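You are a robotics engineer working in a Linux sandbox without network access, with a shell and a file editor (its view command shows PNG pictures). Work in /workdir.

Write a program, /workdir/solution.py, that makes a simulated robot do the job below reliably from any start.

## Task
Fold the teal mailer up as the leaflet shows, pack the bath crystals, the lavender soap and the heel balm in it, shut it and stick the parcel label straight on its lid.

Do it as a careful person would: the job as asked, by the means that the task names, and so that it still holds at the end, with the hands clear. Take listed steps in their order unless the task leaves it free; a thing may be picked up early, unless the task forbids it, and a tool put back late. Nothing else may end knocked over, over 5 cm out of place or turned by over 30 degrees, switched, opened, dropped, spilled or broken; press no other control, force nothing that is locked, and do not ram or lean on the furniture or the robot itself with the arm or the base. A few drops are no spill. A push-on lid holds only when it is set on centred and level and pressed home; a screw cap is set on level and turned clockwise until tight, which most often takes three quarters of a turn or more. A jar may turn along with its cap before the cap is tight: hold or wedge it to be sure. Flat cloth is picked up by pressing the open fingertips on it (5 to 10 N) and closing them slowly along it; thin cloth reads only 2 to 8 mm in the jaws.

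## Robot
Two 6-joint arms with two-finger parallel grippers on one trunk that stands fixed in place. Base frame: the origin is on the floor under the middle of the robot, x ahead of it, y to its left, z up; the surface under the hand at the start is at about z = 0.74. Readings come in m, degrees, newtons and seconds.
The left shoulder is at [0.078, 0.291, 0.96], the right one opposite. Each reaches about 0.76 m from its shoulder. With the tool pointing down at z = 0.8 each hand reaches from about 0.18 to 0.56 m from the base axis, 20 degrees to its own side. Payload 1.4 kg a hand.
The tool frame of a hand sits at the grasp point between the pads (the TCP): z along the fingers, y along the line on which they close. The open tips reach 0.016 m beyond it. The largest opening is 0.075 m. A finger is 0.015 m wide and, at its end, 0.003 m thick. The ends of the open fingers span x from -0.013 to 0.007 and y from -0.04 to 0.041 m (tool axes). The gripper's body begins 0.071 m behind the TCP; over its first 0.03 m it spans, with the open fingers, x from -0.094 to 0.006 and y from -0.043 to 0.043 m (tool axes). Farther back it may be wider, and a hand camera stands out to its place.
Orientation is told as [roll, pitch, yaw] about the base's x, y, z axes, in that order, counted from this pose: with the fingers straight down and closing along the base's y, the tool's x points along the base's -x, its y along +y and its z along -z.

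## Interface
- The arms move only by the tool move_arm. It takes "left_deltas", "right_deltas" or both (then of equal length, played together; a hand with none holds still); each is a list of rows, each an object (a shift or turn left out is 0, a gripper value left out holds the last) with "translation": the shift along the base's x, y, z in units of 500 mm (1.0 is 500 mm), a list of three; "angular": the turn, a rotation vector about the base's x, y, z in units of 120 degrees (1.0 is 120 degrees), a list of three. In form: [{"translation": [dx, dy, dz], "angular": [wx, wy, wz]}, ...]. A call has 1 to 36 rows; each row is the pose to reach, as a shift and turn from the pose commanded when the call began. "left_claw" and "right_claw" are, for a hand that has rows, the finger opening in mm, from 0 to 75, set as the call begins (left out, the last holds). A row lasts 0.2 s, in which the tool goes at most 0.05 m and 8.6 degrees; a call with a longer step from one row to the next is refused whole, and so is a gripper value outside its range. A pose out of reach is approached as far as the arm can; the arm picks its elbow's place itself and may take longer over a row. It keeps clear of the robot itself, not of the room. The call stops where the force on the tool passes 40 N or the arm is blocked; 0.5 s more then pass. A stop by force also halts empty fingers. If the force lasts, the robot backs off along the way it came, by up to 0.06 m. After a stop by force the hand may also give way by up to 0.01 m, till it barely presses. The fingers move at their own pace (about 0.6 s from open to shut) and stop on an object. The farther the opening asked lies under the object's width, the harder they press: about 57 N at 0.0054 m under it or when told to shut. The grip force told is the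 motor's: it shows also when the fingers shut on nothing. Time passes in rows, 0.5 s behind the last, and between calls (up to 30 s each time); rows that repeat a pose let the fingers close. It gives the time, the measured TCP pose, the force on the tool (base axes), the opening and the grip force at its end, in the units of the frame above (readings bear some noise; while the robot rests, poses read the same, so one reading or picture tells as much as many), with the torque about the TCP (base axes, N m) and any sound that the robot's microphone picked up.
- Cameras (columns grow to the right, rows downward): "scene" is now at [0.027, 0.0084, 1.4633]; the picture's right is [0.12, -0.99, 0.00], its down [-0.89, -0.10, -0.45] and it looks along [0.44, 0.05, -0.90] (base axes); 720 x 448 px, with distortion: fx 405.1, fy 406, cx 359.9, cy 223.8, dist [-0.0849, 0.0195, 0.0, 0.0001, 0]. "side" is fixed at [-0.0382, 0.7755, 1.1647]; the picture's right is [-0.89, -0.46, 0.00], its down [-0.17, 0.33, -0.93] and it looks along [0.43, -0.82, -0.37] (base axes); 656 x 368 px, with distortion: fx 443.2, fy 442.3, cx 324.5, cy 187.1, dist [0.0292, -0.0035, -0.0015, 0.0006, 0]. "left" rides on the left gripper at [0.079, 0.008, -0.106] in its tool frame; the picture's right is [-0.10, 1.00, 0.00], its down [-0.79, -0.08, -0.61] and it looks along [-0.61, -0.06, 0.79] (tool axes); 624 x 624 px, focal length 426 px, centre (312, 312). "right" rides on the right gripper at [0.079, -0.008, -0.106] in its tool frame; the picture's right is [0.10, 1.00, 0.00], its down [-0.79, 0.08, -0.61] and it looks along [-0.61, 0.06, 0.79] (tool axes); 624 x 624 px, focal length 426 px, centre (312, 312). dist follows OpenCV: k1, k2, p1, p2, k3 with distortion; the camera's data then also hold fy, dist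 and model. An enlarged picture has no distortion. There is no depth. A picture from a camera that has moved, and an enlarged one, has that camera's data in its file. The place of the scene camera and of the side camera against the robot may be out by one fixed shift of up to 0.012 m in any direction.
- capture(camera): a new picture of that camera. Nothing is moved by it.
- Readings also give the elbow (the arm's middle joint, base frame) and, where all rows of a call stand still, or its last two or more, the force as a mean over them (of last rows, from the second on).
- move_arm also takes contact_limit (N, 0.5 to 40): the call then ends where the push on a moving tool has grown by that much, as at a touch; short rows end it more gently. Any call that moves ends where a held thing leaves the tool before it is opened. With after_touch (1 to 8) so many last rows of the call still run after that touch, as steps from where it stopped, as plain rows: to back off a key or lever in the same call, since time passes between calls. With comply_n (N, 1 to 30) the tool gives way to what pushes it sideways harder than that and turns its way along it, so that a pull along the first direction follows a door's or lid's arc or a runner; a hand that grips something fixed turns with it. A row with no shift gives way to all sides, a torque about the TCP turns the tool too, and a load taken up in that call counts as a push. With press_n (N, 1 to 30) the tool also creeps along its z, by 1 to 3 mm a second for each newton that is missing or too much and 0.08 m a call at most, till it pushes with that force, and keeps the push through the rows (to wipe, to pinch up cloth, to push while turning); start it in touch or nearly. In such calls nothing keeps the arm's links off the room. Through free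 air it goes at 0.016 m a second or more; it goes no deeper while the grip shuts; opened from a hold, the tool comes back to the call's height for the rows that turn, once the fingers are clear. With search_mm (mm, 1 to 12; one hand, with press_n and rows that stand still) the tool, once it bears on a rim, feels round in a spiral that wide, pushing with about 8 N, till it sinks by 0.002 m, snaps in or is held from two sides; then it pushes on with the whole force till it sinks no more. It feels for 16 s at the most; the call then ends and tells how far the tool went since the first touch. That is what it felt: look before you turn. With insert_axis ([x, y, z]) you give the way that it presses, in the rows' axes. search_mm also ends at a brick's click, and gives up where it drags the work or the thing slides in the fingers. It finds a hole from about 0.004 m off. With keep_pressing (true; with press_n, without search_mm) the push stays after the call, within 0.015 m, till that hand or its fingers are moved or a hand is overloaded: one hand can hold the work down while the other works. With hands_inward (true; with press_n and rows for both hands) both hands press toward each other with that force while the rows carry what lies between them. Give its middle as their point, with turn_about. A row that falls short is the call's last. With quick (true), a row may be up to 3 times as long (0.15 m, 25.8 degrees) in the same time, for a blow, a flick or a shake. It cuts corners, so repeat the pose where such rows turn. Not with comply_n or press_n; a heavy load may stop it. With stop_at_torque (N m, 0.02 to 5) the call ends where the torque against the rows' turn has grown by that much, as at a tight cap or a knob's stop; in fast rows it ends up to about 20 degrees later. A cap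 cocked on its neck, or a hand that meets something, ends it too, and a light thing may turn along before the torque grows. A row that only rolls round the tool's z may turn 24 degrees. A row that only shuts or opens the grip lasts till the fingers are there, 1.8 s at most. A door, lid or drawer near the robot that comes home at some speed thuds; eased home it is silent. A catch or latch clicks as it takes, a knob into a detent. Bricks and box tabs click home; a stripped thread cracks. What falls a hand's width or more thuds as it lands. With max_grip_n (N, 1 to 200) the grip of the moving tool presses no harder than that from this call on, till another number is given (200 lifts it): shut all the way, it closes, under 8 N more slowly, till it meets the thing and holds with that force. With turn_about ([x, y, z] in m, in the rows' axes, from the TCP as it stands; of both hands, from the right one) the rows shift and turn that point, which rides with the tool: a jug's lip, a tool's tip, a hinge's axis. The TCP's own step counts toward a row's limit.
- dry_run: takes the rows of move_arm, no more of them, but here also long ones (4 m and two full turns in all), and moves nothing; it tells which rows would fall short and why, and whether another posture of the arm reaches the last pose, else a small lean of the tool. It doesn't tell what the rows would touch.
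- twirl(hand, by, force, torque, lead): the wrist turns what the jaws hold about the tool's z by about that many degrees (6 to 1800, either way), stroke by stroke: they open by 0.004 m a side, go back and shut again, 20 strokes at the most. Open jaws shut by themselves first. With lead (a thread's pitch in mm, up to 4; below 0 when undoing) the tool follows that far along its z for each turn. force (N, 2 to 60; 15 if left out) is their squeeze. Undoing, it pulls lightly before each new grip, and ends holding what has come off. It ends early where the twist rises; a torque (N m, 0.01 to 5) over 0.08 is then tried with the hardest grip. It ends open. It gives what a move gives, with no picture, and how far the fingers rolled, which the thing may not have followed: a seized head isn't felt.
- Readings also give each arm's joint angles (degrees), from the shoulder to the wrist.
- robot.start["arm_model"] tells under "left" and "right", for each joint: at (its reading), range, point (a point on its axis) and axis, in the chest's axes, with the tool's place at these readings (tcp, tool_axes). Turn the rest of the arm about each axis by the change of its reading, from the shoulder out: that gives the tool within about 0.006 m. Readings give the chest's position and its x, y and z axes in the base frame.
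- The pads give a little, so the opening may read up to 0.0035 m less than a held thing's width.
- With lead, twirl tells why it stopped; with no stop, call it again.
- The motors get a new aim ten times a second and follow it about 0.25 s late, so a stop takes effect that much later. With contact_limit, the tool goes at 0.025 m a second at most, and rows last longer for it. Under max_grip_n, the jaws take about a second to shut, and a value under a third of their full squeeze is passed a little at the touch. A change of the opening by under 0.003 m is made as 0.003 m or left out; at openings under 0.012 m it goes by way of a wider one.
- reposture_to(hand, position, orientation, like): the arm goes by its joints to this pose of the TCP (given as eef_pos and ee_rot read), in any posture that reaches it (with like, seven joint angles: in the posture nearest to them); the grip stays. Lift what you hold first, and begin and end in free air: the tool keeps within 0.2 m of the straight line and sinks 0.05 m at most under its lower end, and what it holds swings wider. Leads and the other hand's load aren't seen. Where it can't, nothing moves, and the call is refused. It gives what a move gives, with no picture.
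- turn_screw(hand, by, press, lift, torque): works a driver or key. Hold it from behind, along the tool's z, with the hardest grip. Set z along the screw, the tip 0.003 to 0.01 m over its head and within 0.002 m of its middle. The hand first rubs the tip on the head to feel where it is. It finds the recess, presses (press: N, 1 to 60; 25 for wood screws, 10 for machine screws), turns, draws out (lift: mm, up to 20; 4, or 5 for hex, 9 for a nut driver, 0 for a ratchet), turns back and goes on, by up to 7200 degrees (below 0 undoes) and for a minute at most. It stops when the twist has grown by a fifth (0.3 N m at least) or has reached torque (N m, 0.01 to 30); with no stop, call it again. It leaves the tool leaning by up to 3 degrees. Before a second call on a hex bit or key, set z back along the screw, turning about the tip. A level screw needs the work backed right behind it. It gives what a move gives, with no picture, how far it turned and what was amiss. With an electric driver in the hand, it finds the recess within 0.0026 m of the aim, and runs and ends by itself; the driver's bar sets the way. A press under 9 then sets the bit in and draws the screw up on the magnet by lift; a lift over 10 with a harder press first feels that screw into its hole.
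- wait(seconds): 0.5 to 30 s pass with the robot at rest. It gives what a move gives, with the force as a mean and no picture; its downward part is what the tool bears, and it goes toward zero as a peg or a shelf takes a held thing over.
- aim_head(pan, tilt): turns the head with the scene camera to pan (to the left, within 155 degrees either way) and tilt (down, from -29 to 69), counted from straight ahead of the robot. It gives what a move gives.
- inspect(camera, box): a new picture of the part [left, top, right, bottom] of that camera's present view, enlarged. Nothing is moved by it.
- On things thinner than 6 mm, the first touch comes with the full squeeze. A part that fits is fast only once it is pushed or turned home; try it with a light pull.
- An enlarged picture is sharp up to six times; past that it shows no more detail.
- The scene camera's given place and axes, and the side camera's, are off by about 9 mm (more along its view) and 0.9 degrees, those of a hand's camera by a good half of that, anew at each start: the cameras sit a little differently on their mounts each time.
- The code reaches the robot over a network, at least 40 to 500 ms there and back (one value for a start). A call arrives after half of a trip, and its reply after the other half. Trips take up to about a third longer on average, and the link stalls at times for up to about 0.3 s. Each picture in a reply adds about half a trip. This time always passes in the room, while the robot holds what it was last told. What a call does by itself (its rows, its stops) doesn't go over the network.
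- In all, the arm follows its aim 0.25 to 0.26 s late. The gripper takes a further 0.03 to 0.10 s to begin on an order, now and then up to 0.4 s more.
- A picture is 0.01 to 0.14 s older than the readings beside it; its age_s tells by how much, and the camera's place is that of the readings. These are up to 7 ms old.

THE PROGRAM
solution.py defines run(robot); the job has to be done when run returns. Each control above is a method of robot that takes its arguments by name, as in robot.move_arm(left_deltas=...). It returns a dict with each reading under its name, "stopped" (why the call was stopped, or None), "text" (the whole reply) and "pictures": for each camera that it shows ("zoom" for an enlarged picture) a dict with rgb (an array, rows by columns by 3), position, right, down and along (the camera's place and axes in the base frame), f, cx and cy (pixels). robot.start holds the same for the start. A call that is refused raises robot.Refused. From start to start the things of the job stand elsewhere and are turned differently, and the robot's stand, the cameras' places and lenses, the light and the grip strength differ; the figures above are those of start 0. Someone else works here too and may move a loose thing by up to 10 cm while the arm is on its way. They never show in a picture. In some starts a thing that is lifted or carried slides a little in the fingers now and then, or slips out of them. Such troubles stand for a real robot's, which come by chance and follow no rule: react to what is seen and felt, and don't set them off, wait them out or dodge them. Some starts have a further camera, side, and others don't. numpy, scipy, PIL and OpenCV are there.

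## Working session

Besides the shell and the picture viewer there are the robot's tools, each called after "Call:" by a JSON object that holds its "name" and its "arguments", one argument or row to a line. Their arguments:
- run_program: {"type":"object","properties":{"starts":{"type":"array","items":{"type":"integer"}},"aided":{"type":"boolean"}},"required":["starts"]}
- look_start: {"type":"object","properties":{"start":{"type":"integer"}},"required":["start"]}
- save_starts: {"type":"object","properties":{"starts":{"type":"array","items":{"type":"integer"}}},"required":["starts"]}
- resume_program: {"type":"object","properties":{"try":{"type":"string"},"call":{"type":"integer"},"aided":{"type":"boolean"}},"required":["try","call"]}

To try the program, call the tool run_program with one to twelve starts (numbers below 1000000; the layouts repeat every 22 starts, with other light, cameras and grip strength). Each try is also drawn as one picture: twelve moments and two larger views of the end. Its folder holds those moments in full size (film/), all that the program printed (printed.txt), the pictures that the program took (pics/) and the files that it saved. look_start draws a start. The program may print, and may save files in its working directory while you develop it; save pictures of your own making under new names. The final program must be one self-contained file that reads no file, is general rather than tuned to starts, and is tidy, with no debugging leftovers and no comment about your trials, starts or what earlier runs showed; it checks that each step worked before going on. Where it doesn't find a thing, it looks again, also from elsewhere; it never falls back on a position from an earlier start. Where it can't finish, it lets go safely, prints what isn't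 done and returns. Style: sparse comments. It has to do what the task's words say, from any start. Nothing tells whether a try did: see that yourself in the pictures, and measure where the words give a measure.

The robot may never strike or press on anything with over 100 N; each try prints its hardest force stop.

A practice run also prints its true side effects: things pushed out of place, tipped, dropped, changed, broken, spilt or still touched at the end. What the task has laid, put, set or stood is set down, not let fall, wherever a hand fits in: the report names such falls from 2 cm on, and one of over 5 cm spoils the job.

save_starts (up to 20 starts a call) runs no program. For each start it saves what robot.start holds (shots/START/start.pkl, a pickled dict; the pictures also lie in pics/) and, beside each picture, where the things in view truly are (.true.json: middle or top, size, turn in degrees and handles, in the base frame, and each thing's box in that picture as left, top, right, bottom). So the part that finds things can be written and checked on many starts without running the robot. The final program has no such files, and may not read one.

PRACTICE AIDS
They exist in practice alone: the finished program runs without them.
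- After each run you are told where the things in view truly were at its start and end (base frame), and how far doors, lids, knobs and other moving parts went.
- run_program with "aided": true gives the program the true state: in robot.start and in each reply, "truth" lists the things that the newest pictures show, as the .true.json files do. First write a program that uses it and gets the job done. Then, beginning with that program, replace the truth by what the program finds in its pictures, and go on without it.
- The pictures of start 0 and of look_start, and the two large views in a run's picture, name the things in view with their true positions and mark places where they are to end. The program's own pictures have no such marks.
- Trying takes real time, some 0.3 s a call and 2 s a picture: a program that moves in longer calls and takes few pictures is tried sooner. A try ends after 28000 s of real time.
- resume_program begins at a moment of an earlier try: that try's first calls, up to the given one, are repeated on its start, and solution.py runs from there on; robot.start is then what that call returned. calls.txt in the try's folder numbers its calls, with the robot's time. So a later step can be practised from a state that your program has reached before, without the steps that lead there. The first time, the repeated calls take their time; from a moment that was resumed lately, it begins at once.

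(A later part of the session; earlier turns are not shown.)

```bash
cd /workdir; cat src/10_base.py src/20_blank.py src/40_arm.py
```

```text
"""Fold a card mailer, pack three cartons in it, shut it and stick the parcel label on its lid."""
import contextlib
import re

import cv2
import numpy as np
from numpy import cos, degrees, radians, sin
from numpy.linalg import norm
from scipy import ndimage, optimize
from scipy.spatial.transform import Rotation

TABLE = 0.74
CARD = 0.0028
UP = np.array([0, 0, 1.0])
LEVEL = np.array([1, 1, 0])
SIDES = {1: 'L', -1: 'R'}


class Trouble(Exception):
    """A step did not go as it should."""


class OutOfReach(Trouble):
    pass


def vec(*values):
    return np.array(values, float)


def unit(v):
    return np.asarray(v, float) / (norm(v) + 1e-12)


def turn(w):
    """Rotation matrix of a rotation vector."""
    a = np.sqrt(w[0] ** 2 + w[1] ** 2 + w[2] ** 2) + 1e-12
    K = np.array([[0, -w[2], w[1]], [w[2], 0, -w[0]], [-w[1], w[0], 0]]) / a
    return np.eye(3) + sin(a) * K + (1 - cos(a)) * K @ K


def rotvec(R):
    return Rotation.from_matrix(R).as_rotvec()


def angle_about(axis, a, b):
    return np.arctan2(axis @ np.cross(a, b), a @ b - (a @ axis) * (b @ axis))


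def yawed(angle):
    return turn(UP * radians(angle))


def wrapped(angle, period=360):
    return (angle + period / 2) % period - period / 2


def tool_axes(along, camera_side):
    z = unit(along)
    x = unit(camera_side - z * np.dot(camera_side, z))
    return np.c_[x, np.cross(z, x), z]


def grip_axes(yaw=0, forward=0, left=0):
    """Fingers down and turned by yaw, then the tips swung forward and to the left (degrees)."""
    return turn(radians([left, -forward, 0])) @ yawed(yaw) @ np.diag([-1.0, 1, -1])


def mirrored(half):
    return half + [(u, -v) for u, v in half[::-1]]


def blank_panels():
    """Parent, point on the crease, crease axis and outline of each panel; u runs forward, v left."""
    ear = [(61, 95), (62, 145), (65, 149), (104, 149), (118, 123), (120, 95)]
    wing = [(124, 87.3), (127, 100), (133, 111), (143, 122), (157, 132), (171, 140.3), (210, 140.3), (228, 87.3)]
    panels = {
        'base': (None, (0, 0), (0, 0), mirrored([(-59, 98), (59, 98)])),
        'front': ('base', (-59, 0), (0, 1), mirrored([(-111, 0), (-114, 8), (-122, 11), (-122, 95), (-59, 95)])),
        'back': ('base', (59, 0), (0, -1), mirrored([(59, 95), (122, 95)])),
        'lid': ('back', (122, 0), (0, -1), mirrored([(122, 87.3), (235.5, 87.3)])),
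        'tuck': ('lid', (235.5, 0), (0, -1), mirrored([(235.5, 82), (272, 82), (281, 79.5), (288.5, 72), (291.5, 62)])),
    }
    paired = {
        'front ear': ('front', 95, [(-u, v) for u, v in ear]),
        'back ear': ('back', 95, ear),
        'outer': ('base', 98, [(-60.3, 98), (-60.3, 161.3), (60.3, 161.3), (60.3, 98)]),
        'top': ('outer', 161.3, [(-56, 161.3), (-56, 168), (56, 168), (56, 161.3)]),
        'inner': ('top', 168, [(-56, 168), (-53, 228.5), (53, 228.5), (56, 168)]),
        'wing': ('lid', 87.3, wing),
    }
    for side, tag in SIDES.items():
        for name, (parent, crease, shape) in paired.items():
            parent = parent if parent in panels else parent + tag
            panels[name + tag] = (parent, (0, side * crease), (side, 0), [(u, side * v) for u, v in shape])
    for name, (parent, at, axis, shape) in panels.items():
        shape = np.array(shape) / 1000
        if cv2.contourArea(shape.astype(np.float32), True) < 0:
            shape = shape[::-1]
        panels[name] = (parent, vec(*at, 0) / 1000, vec(*axis, 0), shape)
    return panels


def rim_samples(shape, gap=0.004):
    points, normals = [], []
    for a, b in zip(shape, np.roll(shape, -1, 0)):
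        count = int(norm(b - a) / gap)
        for k in range(count):
            points.append([*(a + (b - a) * (k + .5) / count), 0])
            normals.append(unit([(b - a)[1], (a - b)[0], 0]))
    return np.array(points), np.array(normals)


def in_polygon(shape, points):
    a, b = shape[:, None], np.roll(shape, -1, 0)[:, None]
    spans = (a[..., 1] > points[:, 1]) != (b[..., 1] > points[:, 1])
    at = a[..., 0] + (points[:, 1] - a[..., 1]) * (b[..., 0] - a[..., 0]) / (b[..., 1] - a[..., 1] + 1e-12)
    return (spans & (points[:, 0] < at)).sum(0) % 2 == 1


def cut_samples(points, normals):
    cut = ~np.any([in_polygon(shape, points + normals * .0003) for *_, shape in PANELS.values()], 0)
    return points[cut], normals[cut]


PANELS = blank_panels()
RIMS = {name: rim_samples(panel[3]) for name, panel in PANELS.items()}
CUTS = {name: cut_samples(*rim) for name, rim in RIMS.items()}


def placed(state):
    """Turn and shift of each panel, for a state of x, y, yaw and crease angles."""
    frames = {'base': (yawed(state['yaw']), vec(state['x'], state['y'], TABLE + state.get('z', 0) + CARD / 2))}
    for name, (parent, at, axis, _) in PANELS.items():
        if parent:
            R, t = frames[parent]
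            fold = turn(axis * radians(state.get(name, 0)))
            frames[name] = (R @ fold, t + R @ (at - fold @ at))
    return frames


def ray_hits(frames, eye, points, skip=None):
    """Least fraction of the way from the eye to each point at which a panel is met."""
    best = np.full(len(points), np.inf)
    for name, (R, t) in frames.items():
        if name != skip:
            e, d = (eye - t) @ R, (points - eye) @ R
            k = (np.sign(e[2]) * CARD / 2 - e[2]) / (d[:, 2] + 1e-12)
            hit = (k > 0) & in_polygon(PANELS[name][3], e[:2] + k[:, None] * d[:, :2])
            best = np.where(hit, np.minimum(best, k), best)
    return best


TIP = 0.016
JOINTS = [0, 1, 3, 4, 5, 6]
FRICTION_LAG = radians([.2, .7, .5, .35, .36, .4])
STIFFNESS = vec(70, 70, 70, 11, 12, 9)
NO_LOAD = np.zeros(3)
CAMERA, PALM = vec(.078, 0, -.126), vec(.006, 0, -.079)
HAND = vec(*[(x, y, -back) for x, back in ((0, 0), (.007, .04), (-.045, .04), (.007, .08), (-.045, .08), (-.095, .062), (-.095, .117))
             for y in (-.045, 0, .045)], *[(x, y, -back) for x in (.06, .095) for y in (-.022, .022) for back in (.111, .141)])


class Link:
    """The robot and its newest readings."""

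    def __init__(self, robot):
        self.robot, self.last, self.arms, self.obstacles = robot, robot.start, [], []
        self.clicks = self.moves = 0

    def call(self, name, **args):
        reply = getattr(self.robot, name)(**args)
        self.moves += name == 'move_arm'
        if 'left_joint angles' in reply:
            self.last = reply
            self.clicks += ''.join(re.findall('heard:.*', reply['text'])).count('click')
        return reply

    def play(self, plans, carrying=False, **options):
        """Run plans of (joints, load) together; tells why they were stopped, if they were."""
        arms, slips, length = list(plans), 0, max(map(len, plans.values()))
        todo = [np.array(aims) for aims in zip(*(arm.aims(arm.stretched(plan, length)) for arm, plan in plans.items()))]
        while todo:
            steps, before = [], np.array([arm.aim for arm in arms])
            for aims in todo:
                count = int(max(arm.stride(a, b) for arm, a, b in zip(arms, before, aims))) + 1
                steps += [before + (aims - before) * k / count for k in range(1, count + 1)]
                before = aims
            rows = {arm.name + '_deltas': arm.rows([aims[k] for aims in steps[:36]]) for k, arm in enumerate(arms)}
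            reply = self.call('move_arm', **rows, **options)
            stop, todo = reply['stopped'], steps[36:]
            for other in self.arms:
                if stop and other not in arms and other.load.any() and other.force() @ other.load > -.5 * other.load @ other.load:
                    other.aim = other.read()
                    other.stay()
            if stop and 'left the tool' in stop and not carrying and slips < 3:
                todo, slips = steps[min(int(re.search(r'row (\d+)|$', stop)[1] or 36), len(steps)) - 1:], slips + 1
                for arm in arms:
                    arm.aim = arm.read()
            elif stop or 'out of reach' in reply['text']:
                for arm in arms:
                    arm.resync()
                return stop or 'out of reach'
        return None

    def push(self, paths, step=.008, opening=None, **options):
        """A move that is meant to meet something."""
        if opening is not None:
            options.update({arm.name + '_claw': float(np.clip(opening * 1000, 0, 75)) for arm in paths})
        return self.play({arm: arm.plan(path, step) for arm, path in paths.items()}, **options)

    def follow(self, courses, most=12, ways=(1, 1, 1)):
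        """Work along (point, axes, load, frame[, opening]) stops; the load that was missing turns on with the frame."""
        extra = {arm: np.zeros(3) for arm in courses}
        for stops in zip(*courses.values()):
            paths = {arm: [(p, R, load + frame @ extra[arm])] for arm, (p, R, load, frame, *_) in zip(courses, stops)}
            stop = self.push(paths, opening=(*stops[0], None)[4])
            if stop:
                raise Trouble(f'the arm was stopped: {stop}')
            for arm, (p, _, _, frame, *_) in zip(courses, stops):
                J = arm.chain(arm.goal)[2][:3]
                missing = np.linalg.solve(J / STIFFNESS @ J.T + 1e-3 * np.eye(3), (p - arm.pose()[0]) * ways)
                extra[arm] += .7 * frame.T @ (missing * ways)
                extra[arm] *= min(1, most / (norm(extra[arm]) + 1e-9))


class Arm:
    """One arm. Poses are those of the true fingertips; the readings differ by joint offsets."""

    def __init__(self, link, name):
        self.link, self.name, self.side = link, name, 1 if name == 'left' else -1
        model, chest = link.last['arm_model'][name], np.array(link.last['chest position'])
        self.home = radians(model['at'])[JOINTS]
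        self.range = radians(model['range'])[JOINTS]
        self.points = np.array(model['point'])[JOINTS] + chest
        self.axes = np.array([unit(model['axis'][k]) for k in JOINTS])
        self.tool = Rotation.from_matrix(np.array(model['tool_axes']).T).as_matrix()
        self.tip = np.array(model['tcp']) + chest + self.tool[:, 2] * TIP
        self.offset, self.mount, self.lever = np.zeros(6), np.zeros(6), np.zeros(3)
        self.resync()
        link.arms.append(self)

    def resync(self):
        """After a stop: the command lies as far beyond the readings as the remaining load tells."""
        self.goal, self.aim, self.drag, self.load = self.read(), self.read(), np.zeros(6), NO_LOAD
        if norm(self.force()) > 9:
            _, R, J = self.chain(self.goal)
            torque = self.link.last[self.name + '_torque'] - np.cross(R[:, 2] * TIP, self.force())
            self.aim, self.load = self.goal - np.r_[self.force(), torque] @ J / STIFFNESS, -self.force()

    def read(self):
        return radians(self.link.last[self.name + '_joint angles'])[JOINTS]

    def force(self):
        return np.array(self.link.last[self.name + '_ft_force'])

    def width(self):
        return self.link.last[self.name + '_gripper_width']

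    def chain(self, q):
        R, t, points, axes = np.eye(3), np.zeros(3), [], []
        for point, axis, angle in zip(self.points, self.axes, q - self.home):
            points.append(R @ point + t)
            axes.append(R @ axis)
            step = turn(axis * angle)
            R, t = R @ step, t + R @ (point - step @ point)
        tip = R @ self.tip + t
        return tip, R @ self.tool, np.vstack([np.cross(axes, tip - points).T, np.transpose(axes)])

    def pose(self, q=None):
        return self.chain((self.read() if q is None else q) + self.offset)[:2]

    def solve(self, p, R):
        """The readings at which the fingertips have this pose."""
        P, A, n = self.points, self.axes, self.axes[1]
        home = P[5] + A[5] * ((P[4] - P[5]) @ A[5])
        wrist = p + R @ self.tool.T @ (home - self.tip) - P[0]
        swing = angle_about(A[0], home - P[0], wrist)
        back = turn(-A[0] * swing)
        hand = back @ R @ self.tool.T
        pitch = angle_about(n, np.cross(n, A[5]), np.cross(n, hand @ A[5]))
        hand = turn(-n * pitch) @ hand
        yaw = angle_about(A[4], A[5], hand @ A[5])
        roll = angle_about(A[5], A[4], turn(-A[4] * yaw) @ hand @ A[4])
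        upper, fore, both = (v - n * (v @ n) for v in (
            P[2] - P[1], P[3] - P[2], back @ wrist + P[0] - turn(n * pitch) @ (home - P[3]) - P[1]))
        bend = (both @ both - upper @ upper - fore @ fore) / (2 * norm(upper) * norm(fore))
        elbow = np.arccos(np.clip(bend, -1, 1)) - angle_about(n, upper, fore)
        shoulder = angle_about(n, upper + turn(n * elbow) @ fore, both)
        q = wrapped(self.home + (swing, shoulder, elbow, pitch - shoulder - elbow, yaw, roll) - self.offset, 2 * np.pi)
        if abs(bend) > .999 or self.spare(q) < 3:
            raise OutOfReach(f'the {self.name} hand cannot reach {np.round(p, 3)}')
        return q

    def spare(self, q):
        return degrees(np.minimum(q - self.range[:, 0], self.range[:, 1] - q).min())

    def reaches(self, *poses, spare=6):
        """Whether at all these poses the joints have room, and the hand keeps off the trunk and the obstacles."""
        for p, R, *_ in poses:
            x, _, z = p + R @ CAMERA
            if x < .195 and z < .88 or any(block.gaps(p + HAND @ R.T).min() < .01 for block in self.link.obstacles):
                return False
            try:
                if self.spare(self.solve(p, R)) < spare:
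                    return False
            except OutOfReach:
                return False
        return True

    def choose(self, path, options):
        """The path of the first option that is within reach all along."""
        for stops in map(path, options):
            if self.reaches(*stops):
                return stops
        raise OutOfReach(f'the {self.name} hand cannot reach {np.round(stops[0][0], 3)}')

    def plan(self, path, step):
        """Joints and loads along straight lines through (point, axes) or (point, axes, force to push with)."""
        (p0, R0), load0, plan = self.pose(self.goal), self.load, []
        for p, R, load in ((*stop, NO_LOAD)[:3] for stop in path):
            w = rotvec(R @ R0.T)
            count = int(max(norm(p - p0) / step, degrees(norm(w)) / min(5.5, step * 600), norm(load - load0) / 1.5)) + 1
            for k in np.arange(1, count + 1) / count:
                plan.append((self.solve(p0 + (p - p0) * k, turn(w * k) @ R0), load0 + (load - load0) * k))
            p0, R0, load0 = p, R, load
        return plan

    def stretched(self, plan, length):
        table = np.array([np.r_[q, load] for q, load in [(self.goal, self.load), *plan]])
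        at = np.linspace(0, len(plan), length + 1)[1:]
        table = np.array([np.interp(at, range(len(table)), column) for column in table.T]).T
        return [(row[:6], row[6:]) for row in table]

    def aims(self, plan):
        """Commands that lead the soft joints by their friction and by what they yield under the load."""
        aims = []
        for q, load in plan:
            self.drag = np.clip(self.drag + (q - self.goal) / radians(.1), -1, 1)
            self.goal, self.load = q, load
            _, R, J = self.chain(q)
            aim = q + self.drag * FRICTION_LAG + np.r_[load, np.cross(R @ self.lever, load)] @ J / STIFFNESS
            aims.append(np.clip(aim, self.range[:, 0] + .01, self.range[:, 1] - .01))
        return aims

    def stride(self, a, b):
        """The way between two commands, in longest rows."""
        (p0, R0, _), (p1, R1, _) = self.chain(a), self.chain(b)
        return max(norm(p1 - p0) / .044, degrees(norm(rotvec(R1 @ R0.T))) / 8)

    def rows(self, aims):
        p0, R0, _ = self.chain(self.aim)
        rows = []
        for self.aim in aims:
            p, R, _ = self.chain(self.aim)
            shift = p - p0 - (R[:, 2] - R0[:, 2]) * TIP
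            rows.append({'translation': list(shift / .5), 'angular': list(degrees(rotvec(R @ R0.T)) / 120)})
        return rows

    def play(self, plan, opening=None, **options):
        if opening is not None:
            options[self.name + '_claw'] = float(np.clip(opening * 1000, 0, 75))
        return self.link.play({self: plan}, **options)

    def stay(self, rows=1, **options):
        return self.play([(self.goal, self.load)] * rows, **options)

    def settle(self, before, tolerance):
        """In free air: learn from the readings where the command lies, and make good the rest."""
        goal = self.goal
        for attempt in range(4):
            if norm(self.force()) > 7:
                break
            now = self.read()
            moved = (now - before) * self.drag > radians(.15)
            self.aim = np.where(moved, self.aim + .4 * (now + self.drag * FRICTION_LAG - self.aim), self.aim)
            self.aim = np.clip(self.aim, now - 1.6 * FRICTION_LAG, now + 1.6 * FRICTION_LAG)
            (p, R), (want, axes) = self.pose(), self.pose(goal)
            if attempt == 3 or norm(p - want) + .03 * norm(rotvec(R @ axes.T)) < tolerance:
                break
            before, self.goal = now, now
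            self.play([(goal, NO_LOAD)])

    def free(self, plan, opening=None, tolerance=.004):
        before = self.read()
        stop, self.lever = self.play(plan, opening), np.zeros(3)
        if stop:
            raise Trouble(f'the {self.name} arm was stopped: {stop}')
        self.settle(before, tolerance)

    def line(self, *path, step=.025, opening=None, tolerance=.004):
        self.free(self.plan(path, step), opening, tolerance)

    def push(self, *path, **options):
        return self.link.push({self: path}, **options)

    def follow(self, stops, most=12, ways=(1, 1, 1)):
        self.link.follow({self: stops}, most, ways)

    def touch(self, p, R, limit=3):
        return self.push((p, R), step=.004, contact_limit=limit) is not None

    def swing(self, p, R, opening=None, tolerance=.02):
        """Go to a pose by the joints, keeping the fingertips as high as at the lower end."""
        start, end = self.goal, self.solve(p, R)
        floor = min(self.pose(start)[0][2], p[2]) - .005
        poses = [self.pose(start + (end - start) * k) for k in np.linspace(0, 1, 41)]
        size = max(max(norm(b[0] - a[0]) / .033, degrees(norm(rotvec(b[1] @ a[1].T))) / 6) for a, b in zip(poses, poses[1:]))
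        plan = []
        for k in np.linspace(0, 1, int(40 * size) + 2)[1:]:
            q = start + (end - start) * k
            at, axes = self.pose(q)
            plan.append((q if at[2] >= floor else self.solve(vec(at[0], at[1], floor), axes), NO_LOAD))
        self.free(plan, opening, tolerance)

    def shoot(self):
        """A picture with the camera's given pose in the tool's frame, and the readings."""
        pic, q = prepared(self.link.call('capture', camera=self.name)['pictures'][self.name]), self.read()
        (p, R, _), (eye, axes) = self.chain(q), camera_pose(pic)
        return with_pose(pic, R.T @ (eye - p), R.T @ axes), q

    def eye(self, pic, q, offset, mount):
        (p, R, _), (eye, axes) = self.chain(q + offset), camera_pose(pic)
        return p + R @ (eye + mount[:3]), R @ turn(mount[3:]) @ axes

    def look(self):
        pic, q = self.shoot()
        return with_pose(pic, *self.eye(pic, q, self.offset, self.mount))
```

```bash
cd /workdir; cat src/50_cell.py src/70_shut.py
```

```text
SURVEY = [(-.07, .06, .18, 0, 0, 0), (-.03, .10, .12, -70, 0, 0), (-.07, .02, .12, 45, 0, 0), (-.06, .06, .11, 0, 25, 0),
          (.0, .08, .11, 0, -15, 0), (-.04, .0, .11, -20, 0, -35), (.06, .12, .11, -120, 0, 0), (-.02, .12, .11, -70, 30, 0)]
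HEAD_POSES = [(0, 60), (25, 55), (-25, 55), (0, 45)]
PARKING = vec(.27, .42, .95)
DWELL = 22


class Cell:
    """Both arms, the head camera and what is known of the mailer."""

    def __init__(self, robot):
        self.link = Link(robot)
        self.arms = {1: Arm(self.link, 'left'), -1: Arm(self.link, 'right')}
        self.head_error, self.view, self.taken = np.zeros(6), None, (None, 0)
        self.state = {'x': .42, 'y': 0, 'yaw': 0}

    def way(self, u, v, z=0):
        return yawed(self.state['yaw']) @ vec(u, v, z)

    def at(self, u, v, z=0):
        """A point of the mailer's frame; z counts from the table."""
        return vec(self.state['x'], self.state['y'], TABLE) + self.way(u, v, z)

    def axes(self, yaw=0, forward=0, left=0):
        return yawed(self.state['yaw']) @ grip_axes(yaw, forward, left)

    def spot(self, name, u, v, z=0, **angles):
        """Where a point of the flat blank lies now."""
        R, t = placed({**self.state, **angles})[name]
        return R @ vec(u, v, z) + t

    def above(self, arm, p, R, height):
        top, inward = vec(p[0], p[1], max(p[2], TABLE + height)), unit((arm.points[0] - p) * LEVEL)
        return next((top + inward * k for k in (0, .015, .03, .05, .07) if arm.reaches((top + inward * k, R))), top)

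    def rise(self, arm, height=.13, opening=None):
        p, R = arm.pose(arm.goal)
        if arm.load.any():
            arm.push((p, R))
        if p[2] < TABLE + height:
            arm.line((self.above(arm, p, R, height), R), opening=opening, tolerance=.02)

    def hover(self, arm, p, R, opening=None, height=.13):
        """Come down on a pose from above, or as steeply as the arm's reach allows."""
        self.rise(arm, height)
        arm.swing(self.above(arm, p, R, height), R, opening)
        arm.line((p, R))

    def nip(self, arm, thickness, grip):
        """Shut the jaws, and make sure that they hold something of this thickness."""
        for _ in range(6):
            before = arm.width()
            arm.stay(2, opening=0, max_grip_n=grip)
            if abs(arm.width() - before) < .0006:
                break
        if not max(thickness - .005, .001) < arm.width() < thickness + .004:
            raise Trouble(f'the {arm.name} hand has no proper hold')

    def let_go(self, arm, opening, away):
        p, R = arm.pose(arm.goal)
        arm.push((p, R))
        arm.stay(2, opening=opening)
        arm.line((p + away, R), tolerance=.02)

    def park(self, arm):
        if norm(arm.pose(arm.goal)[0] - PARKING * (1, arm.side, 1)) > .03:
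            arm.swing(PARKING * (1, arm.side, 1), grip_axes(), opening=.075, tolerance=.05)

    def sidestep(self, arm):
        """Leave the box round the front of its upright lid."""
        p, R = arm.pose(arm.goal)
        u, v, z = (p - self.at(0, 0)) @ yawed(self.state['yaw'])
        if self.state.get('back', 0) > 30 and v * arm.side < .19:
            arm.line((self.above(arm, self.at(min(u, -.02), .2 * arm.side, z), R, 0), R), tolerance=.03)

    def clear(self, *arms):
        for arm in arms or self.arms.values():
            self.rise(arm)
            self.sidestep(arm)
            self.park(arm)

    def withdraw(self):
        """Loosen both grips and lift the hands off whatever they touch."""
        for attempt in (0, 1, 2):
            try:
                for arm in self.arms.values():
                    for lift in (.01, .03):
                        p, R = arm.pose(arm.goal)
                        if p[2] < TABLE + .2 and arm.reaches((p - R[:, 2] * lift, R), spare=3):
                            arm.push((p - R[:, 2] * lift, R), opening=max(arm.width(), .012) + .006, max_grip_n=60)
                return self.clear()
            except Trouble:
                if attempt == 2:
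                    raise

    def until(self, complaint, done, work, tries=3):
        """Repeat a piece of work until it is seen to be done."""
        while not done():
            if not tries:
                raise Trouble(complaint)
            tries -= 1
            try:
                work()
            except Trouble as trouble:
                self.note('TROUBLE', trouble)
                self.withdraw()

    def overview(self, head=HEAD_POSES[0]):
        if (head, self.link.moves) == self.taken:
            return self.view
        if head != self.taken[0]:
            self.link.call('aim_head', pan=head[0], tilt=head[1])
            self.link.call('wait', seconds=.5)
        self.view = moved_camera(prepared(self.link.call('capture', camera='scene')['pictures']['scene']), self.head_error)
        self.taken = head, self.link.moves
        return self.view

    def closer(self, centre, width):
        """An enlarged head picture of the surroundings of a point."""
        uv = project(self.view, Block(centre, 0, vec(width, width, .02)).corners())
        box = np.r_[uv.min(0).clip(0), np.minimum(uv.max(0), self.view['rgb'].shape[1::-1])]
        reply = self.link.call('inspect', camera='scene', box=[int(edge) for edge in box])
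        return moved_camera(prepared(reply['pictures']['zoom']), self.head_error)

    def fitted(self, state, pic, loose=()):
        """The share of the outline that fits, and the state with place and loose creases laid on the picture."""
        keys = ['x', 'y', 'yaw', *loose]
        x, _, share = fit_outline(lambda x: [({**state, **dict(zip(keys, x))}, pic)], [state.get(key, 0) for key in keys],
                                  [.01, .01, 3] + [15] * len(loose), (16, 10, 6, 4, 3))
        return share, {**state, **dict(zip(keys, x))}

    def track(self, *loose):
        share, self.state = self.fitted(self.state, self.overview(), loose)
        self.note('track', self.state, share)
        return share

    def observe(self, *loose, rivals=({},)):
        """With the hands away: follow the mailer in the likeliest of some states, and seek it anew if it has gone."""
        def rated(state):
            share, state = self.fitted(state, self.view, loose)
            return overlap(self.view, state) + .3 * share, share, state

        def sought(state):
            return match_mailer(self.view, state, state['yaw'] + np.arange(-48, 49, 4))[1]

        self.clear()
        for head in HEAD_POSES:
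            self.overview(head)
            fits = [rated({**self.state, **rival}) for rival in rivals]
            if max(fit[0] for fit in fits) < 1.06:
                fits += [rated(sought(fit[2])) for fit in fits]
            rating, share, state = max(fits, key=lambda fit: fit[0])
            self.note('observe', state, share, rating)
            if rating > .85:
                self.state = state
                return share
        raise Trouble('the mailer was not seen as it should be')

    def find_blank(self):
        self.clear()
        for head in HEAD_POSES:
            score, self.state = match_mailer(self.overview(head), self.state, range(-180, 180, 4))
            if score > .55:
                return
        raise Trouble('the flat mailer was not found')

    def survey(self, arm, shots):
        count = 0
        for x, y, z, yaw, forward, left in SURVEY:
            try:
                arm.swing(vec(min(self.state['x'], .42) + x, self.state['y'] + y * arm.side, TABLE + z),
                          grip_axes(yaw * arm.side, forward, left * arm.side))
            except OutOfReach:
                continue
            self.link.call('wait', seconds=.5)
            raw, q = arm.shoot()
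            pic, guess = with_pose(raw, *arm.eye(raw, q, arm.offset, arm.mount)), self.state
            if count == 0:
                guess = match_mailer(pic, guess, guess['yaw'] + np.arange(-16, 17, 2))[1]
            found = eye_over_blank(pic, guess, (40, 28, 20, 14, 10, 6, 4, 3))
            self.note('survey', arm.name, found[3])
            if found[3] > .35:
                shots.append((arm, raw, q, found))
                count += 1
                self.adjust(shots, 2)
        self.park(arm)
        return count

    def calibrate(self):
        """The flat blank is the target that shows the arms' joint offsets and the cameras' errors."""
        for _ in range(3):
            self.head_error, self.taken = np.zeros(6), (None, 0)
            for arm in self.arms.values():
                arm.offset, arm.mount = np.zeros((2, 6))
            self.find_blank()
            shots = [(None, self.view, None, eye_over_blank(self.view, self.state, (10, 6, 4, 3, 3)))]
            if all(self.survey(arm, shots) >= 4 for arm in self.arms.values()):
                misfit, before = self.adjust(shots, 8), self.at(.1, 0)
                if self.observe() > .7 and norm(self.at(.1, 0) - before) < .008 and misfit < 2:
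                    return
        raise Trouble('the cameras did not agree on the place of the mailer')

    def adjust(self, shots, rounds):
        sigma = np.r_[1, 1, 60, ([.04] * 6 + [.004] * 3 + [.008] * 3) * 2, [.012] * 3 + [.015] * 3]
        slots = {self.arms[1]: 3, self.arms[-1]: 15}

        def misses(z):
            x = z * sigma
            origin, frame, parts = vec(x[0], x[1], TABLE), yawed(x[2]), [z[3:]]
            for arm, pic, q, (p, R, weight, _) in shots:
                if arm:
                    eye, axes = arm.eye(pic, q, *x[slots[arm]:slots[arm] + 12].reshape(2, 6))
                else:
                    eye, axes = camera_pose(moved_camera(pic, x[27:]))
                parts.append(weight @ np.r_[frame.T @ (eye - origin) - p, rotvec(frame.T @ axes @ R.T)])
            return np.concatenate(parts)

        start = [self.state[key] for key in ('x', 'y', 'yaw')] + [v for arm in slots for v in (*arm.offset, *arm.mount)]
        fit = optimize.least_squares(misses, np.r_[start, self.head_error] / sigma, max_nfev=rounds + 1)
        x = fit.x * sigma
        self.state, self.head_error = dict(zip(('x', 'y', 'yaw'), x)), x[27:]
        for arm, k in slots.items():
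            arm.offset, arm.mount = x[k:k + 12].reshape(2, 6)
        self.note('adjust', np.sqrt(np.mean(fit.fun ** 2)))
        return np.sqrt(np.mean(fit.fun ** 2))

    def note(self, *words):
        pass


class Shutter(Folder):
    """Folds the lid's flaps and shuts the box."""

    def grasp(self, name, u, v, lean, **angles):
        """Fingertips at a point of a flap, pointing toward the box and leaning in from the side by this angle."""
        R, t = placed({**self.state, **angles})[name]
        outward, lean = vec(0, np.sign(v), 0), radians(lean)
        return R @ vec(u, v, 0) + t, tool_axes(R @ (vec(-cos(lean), 0, 0) - outward * sin(lean)), R @ outward)

    def pinch(self, arm, p, R, opening=.04, depth=.05, grip=60):
        self.hover(arm, p - R[:, 2] * depth, R, opening, p[2] - TABLE + .04)
        arm.line((p, R), tolerance=.003)
        if grip:
            self.nip(arm, CARD, grip)

    def fold_tuck(self, side, peak=128):
        """Pinch the tuck and turn it over while the lid leans back."""
        arm, tuck, lid = self.arms[side], self.state.get('tuck', 0), self.state.get('lid', 0)

        def hand(angle, lid, share=0):
            frame = placed({**self.state, 'lid': lid})['lid'][0]
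            force = share * (crease_moment(angle, .164) + crease_moment(abs(lid), .175)) / .1135
            return *self.grasp('tuck', .27, .055 * side, 30, tuck=angle, lid=lid), -frame[:, 2] * force, frame

        self.clamp(-side, -.04)
        self.pinch(arm, hand(tuck, lid)[0], hand(min(max(tuck, 18), 70), lid)[1])
        arm.follow([hand(tuck + (peak - tuck) * k, lid + (78 - peak - lid) * k, 1) for k in np.linspace(0, 1, 7)[1:]], 4)
        self.link.call('wait', seconds=DWELL)
        rest = peak - 56
        arm.push(hand(rest, 78 - peak, .3)[:3], hand(rest, -20)[:3], hand(rest, 78 - rest)[:3], hand(rest, -12)[:3], step=.012)
        self.let_go(arm, .04, -arm.pose()[1][:, 2] * .05)
        self.state.update(tuck=rest, lid=-15)
        self.clear(arm)
        self.let_go(self.arms[-side], .035, UP * .05)

    def hold_lid(self, side):
        arm = self.arms[side]
        p, R = self.grasp('tuck', .268, .052 * side, 40)
        self.pinch(arm, p, R)
        arm.push((p, R, -UP * 5))

    def fold_wing(self, side, peak=141):
        """One fingertip takes the wing round while the other hand holds the lid."""
        arm, holder, name = self.arms[side], self.arms[-side], 'wing' + SIDES[side]
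        self.hold_lid(-side)
        held, now = holder.pose(holder.goal), self.state.get(name, 0)

        def finger(angle, share=1, gap=0):
            frame = placed({**self.state, name: angle})[name][0]
            R = self.grasp(name, .196, .128 * side, 52, lid=0, **{name: np.interp(angle, (0, 90, 150), (5, 60, 80))})[1]
            bulk = abs(frame[:, 2] @ R) @ (.007, .002, 0)
            tip = self.spot(name, .196, .128 * side, -CARD / 2 - bulk - gap, **{name: angle})
            return tip, R, frame[:, 2] * share * crease_moment(angle, .104) / .041, frame

        def brace(stop):
            return *held, -UP * 5 - .8 * stop[2], np.eye(3)

        self.pinch(arm, *finger(now, gap=.012)[:2], 0, grip=0)
        stops = [finger(angle) for angle in np.linspace(now, peak, int((peak - now) / 14) + 2)[1:]]
        self.link.follow({arm: stops, holder: [brace(stop) for stop in stops]}, 4)
        self.link.call('wait', seconds=DWELL)
        stops = [finger(peak - 60 * k, 1 - k) for k in (.25, .5, .75, 1)] + [finger(peak - 70, 0, .01)]
        self.link.push({arm: [stop[:3] for stop in stops], holder: [brace(stop)[:3] for stop in stops]}, .012)
        p, R = arm.pose(arm.goal)
        arm.line((p - R[:, 2] * .05, R), tolerance=.02)
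        self.state[name] = peak - 50
        self.clear(arm)
        self.let_go(holder, .04, -held[1][:, 2] * .05)

    def shut(self, side):
        """One fingertip on the tuck and one on the lid bring the lid down and steer the tuck in."""
        arm, rest, start, v = self.arms[side], self.state['tuck'], self.state['lid'], .008 * side

        def hand(front, tilt, opening, down):
            across = self.way(cos(radians(tilt)), 0, sin(radians(tilt)))
            R = tool_axes(np.cross(self.way(0, 1), across) - self.way(0, .3 * side), self.way(0, side))
            return front + across * opening / 2 - R[:, 0] * .005, R, -UP * down, yawed(0), opening - .001

        def straddle(lid):
            return hand(self.spot('tuck', .2655, v, -CARD / 2, lid=lid, tuck=rest + 6), 0, .045, 1.5)

        def wedge(lid, tuck, tilt, depth=.051, down=3.5):
            front, (R, t) = self.spot('tuck', .2355 + depth, v, -CARD / 2, lid=lid, tuck=tuck), placed({**self.state, 'lid': lid})['lid']
            across = self.way(cos(radians(tilt)), 0, sin(radians(tilt)))
            return hand(front, tilt, min(((t - front) @ R[:, 2] - CARD / 2) / (across @ R[:, 2]), .076), down)

        def press(lid, down, tilt=4, opening=.076):
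            rear = self.spot('lid', .177, v, -CARD / 2, lid=lid)
            return hand(rear - self.way(cos(radians(tilt)), 0, sin(radians(tilt))) * opening, tilt, opening, down)

        p, R, *_ = straddle(start)
        self.hover(arm, p + UP * .016 + self.way(.003, 0), R, .044, .2)
        arm.follow([straddle(lid) for lid in np.linspace(start + 2, 44, max(int((42 - start) / 6), 1) + 1)] +
                   [wedge(45, rest + 6, -2, .042), wedge(47, rest + 11, -2, .049), *[wedge(49, 88, 0)] * 2, *[wedge(51, 96, 3)] * 2,
                    wedge(52, 104, 6), wedge(53, 111, 9), wedge(55, 118, 10, .048)] +
                   [wedge(lid, 118, lid - 46, .047) for lid in range(58, 74, 3)] + [press(73, 4, 12, .065)] +
                   [press(lid, force) for lid, force in ((75, 4), (80, 5), (86, 6), (91, 8), (92, 12))], 2.5)
        arm.stay(3)
        self.rise(arm, .14)

    def press_lid(self, side):
        arm, p, R = self.arms[side], self.at(-.04, 0, LID_TOP), self.axes(0, 10, -15 * side)
        self.hover(arm, p + UP * .04, R, .05)
        arm.push((p, R), (p, R, -UP * 15))
        arm.stay(3)
        self.rise(arm)

    def tilt_lid(self, side, end=46):
        """Slanted fingers on the lid's ridge draw it forward and keep the box on the table."""
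        arm, start = self.arms[side], self.state['lid']

        def hand(lean, lid, share=1, gap=0):
            R, angle = self.axes(0, lean), radians(lid)
            pull = (crease_moment(lid - min(start, 0), .175) / .1135 - 3 * sin(angle)) / cos(angle)
            tip = self.spot('lid', .2365, .01 * side, -CARD / 2, lid=lid) + R @ (-.007 - gap, 0, .017)
            return tip, R, self.way(-pull, 0, -3) * share, np.eye(3)

        stops = arm.choose(lambda lean: [hand(lean, start, 0, .014), *[hand(lean, lid) for lid in np.linspace(start, end, 8)[1:]],
                                         hand(lean, end - 14, .5), hand(lean, end - 28, 0, .012)], (35, 42))
        self.hover(arm, *stops[0][:2], 0, .215)
        arm.follow(stops[1:-2], 1.2)
        self.link.call('wait', seconds=DWELL)
        arm.push(*[stop[:3] for stop in stops[-2:]])
        self.rise(arm, .21)

    def lid_angle(self):
        tuck = self.state['tuck']
        self.observe('lid', rivals=[{'lid': lid} for lid in range(-15, 50, 18)] + [{'lid': 91, 'tuck': 89}])
        mouth = [self.at(u, v, LID_TOP) for u in np.arange(-.045, .05, .004) for v in np.arange(-.07, .07, .004)]
        covered = sample(self.view['mask'], project(self.view, mouth)).mean() > .93
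        if not covered and self.state['lid'] > 60:
            self.observe('lid', rivals=[{'lid': 25, 'tuck': tuck}])
        self.state['tuck'] = tuck
        if covered:
            self.state['lid'] = self.lid_from_side(1)
        self.note('angle', 'lid', self.state['lid'])
        return self.state['lid']

    def lid_from_side(self, side):
        """From above, a lid that is nearly down looks shut; a low hand camera sees its slope."""
        arm = self.arms[side]
        self.hover(arm, self.at(0, .15 * side, .1), self.axes(-90 * side, 0, -40 * side), .075)
        self.link.call('wait', seconds=.5)
        pic, fits = arm.look(), []
        for lid in (50, 72, 81, 90):
            x, _, share = fit_outline(lambda x: [({**self.state, 'lid': x[6], 'tuck': 180 - x[6]}, moved_camera(pic, x[:6]))],
                                      [0] * 6 + [lid], [.004] * 3 + [.015] * 3 + [5])
            fits.append((share, x[6]))
        self.note('side', fits)
        self.clear()
        return max(fits)[1]

    def close(self, place):
        for side in SIDES:
            name = 'wing' + SIDES[side]
            self.shift_box(*place)
            self.until(f'the {name} is not folded', lambda: self.angle(name) > 84, lambda: self.fold_wing(side))
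        self.until('the tuck is not folded', lambda: self.angle('tuck') > 62, lambda: self.fold_tuck(1))
        self.shift_box(*place)
        self.until('the lid does not lean forward', lambda: self.lid_angle() > 11, lambda: self.tilt_lid(1))
        self.until('the lid is not shut', lambda: self.lid_angle() > 86,
                   lambda: self.shut(1) if self.state['lid'] < 68 else self.press_lid(1), 4)
        self.state.update(lid=91, tuck=89)
```

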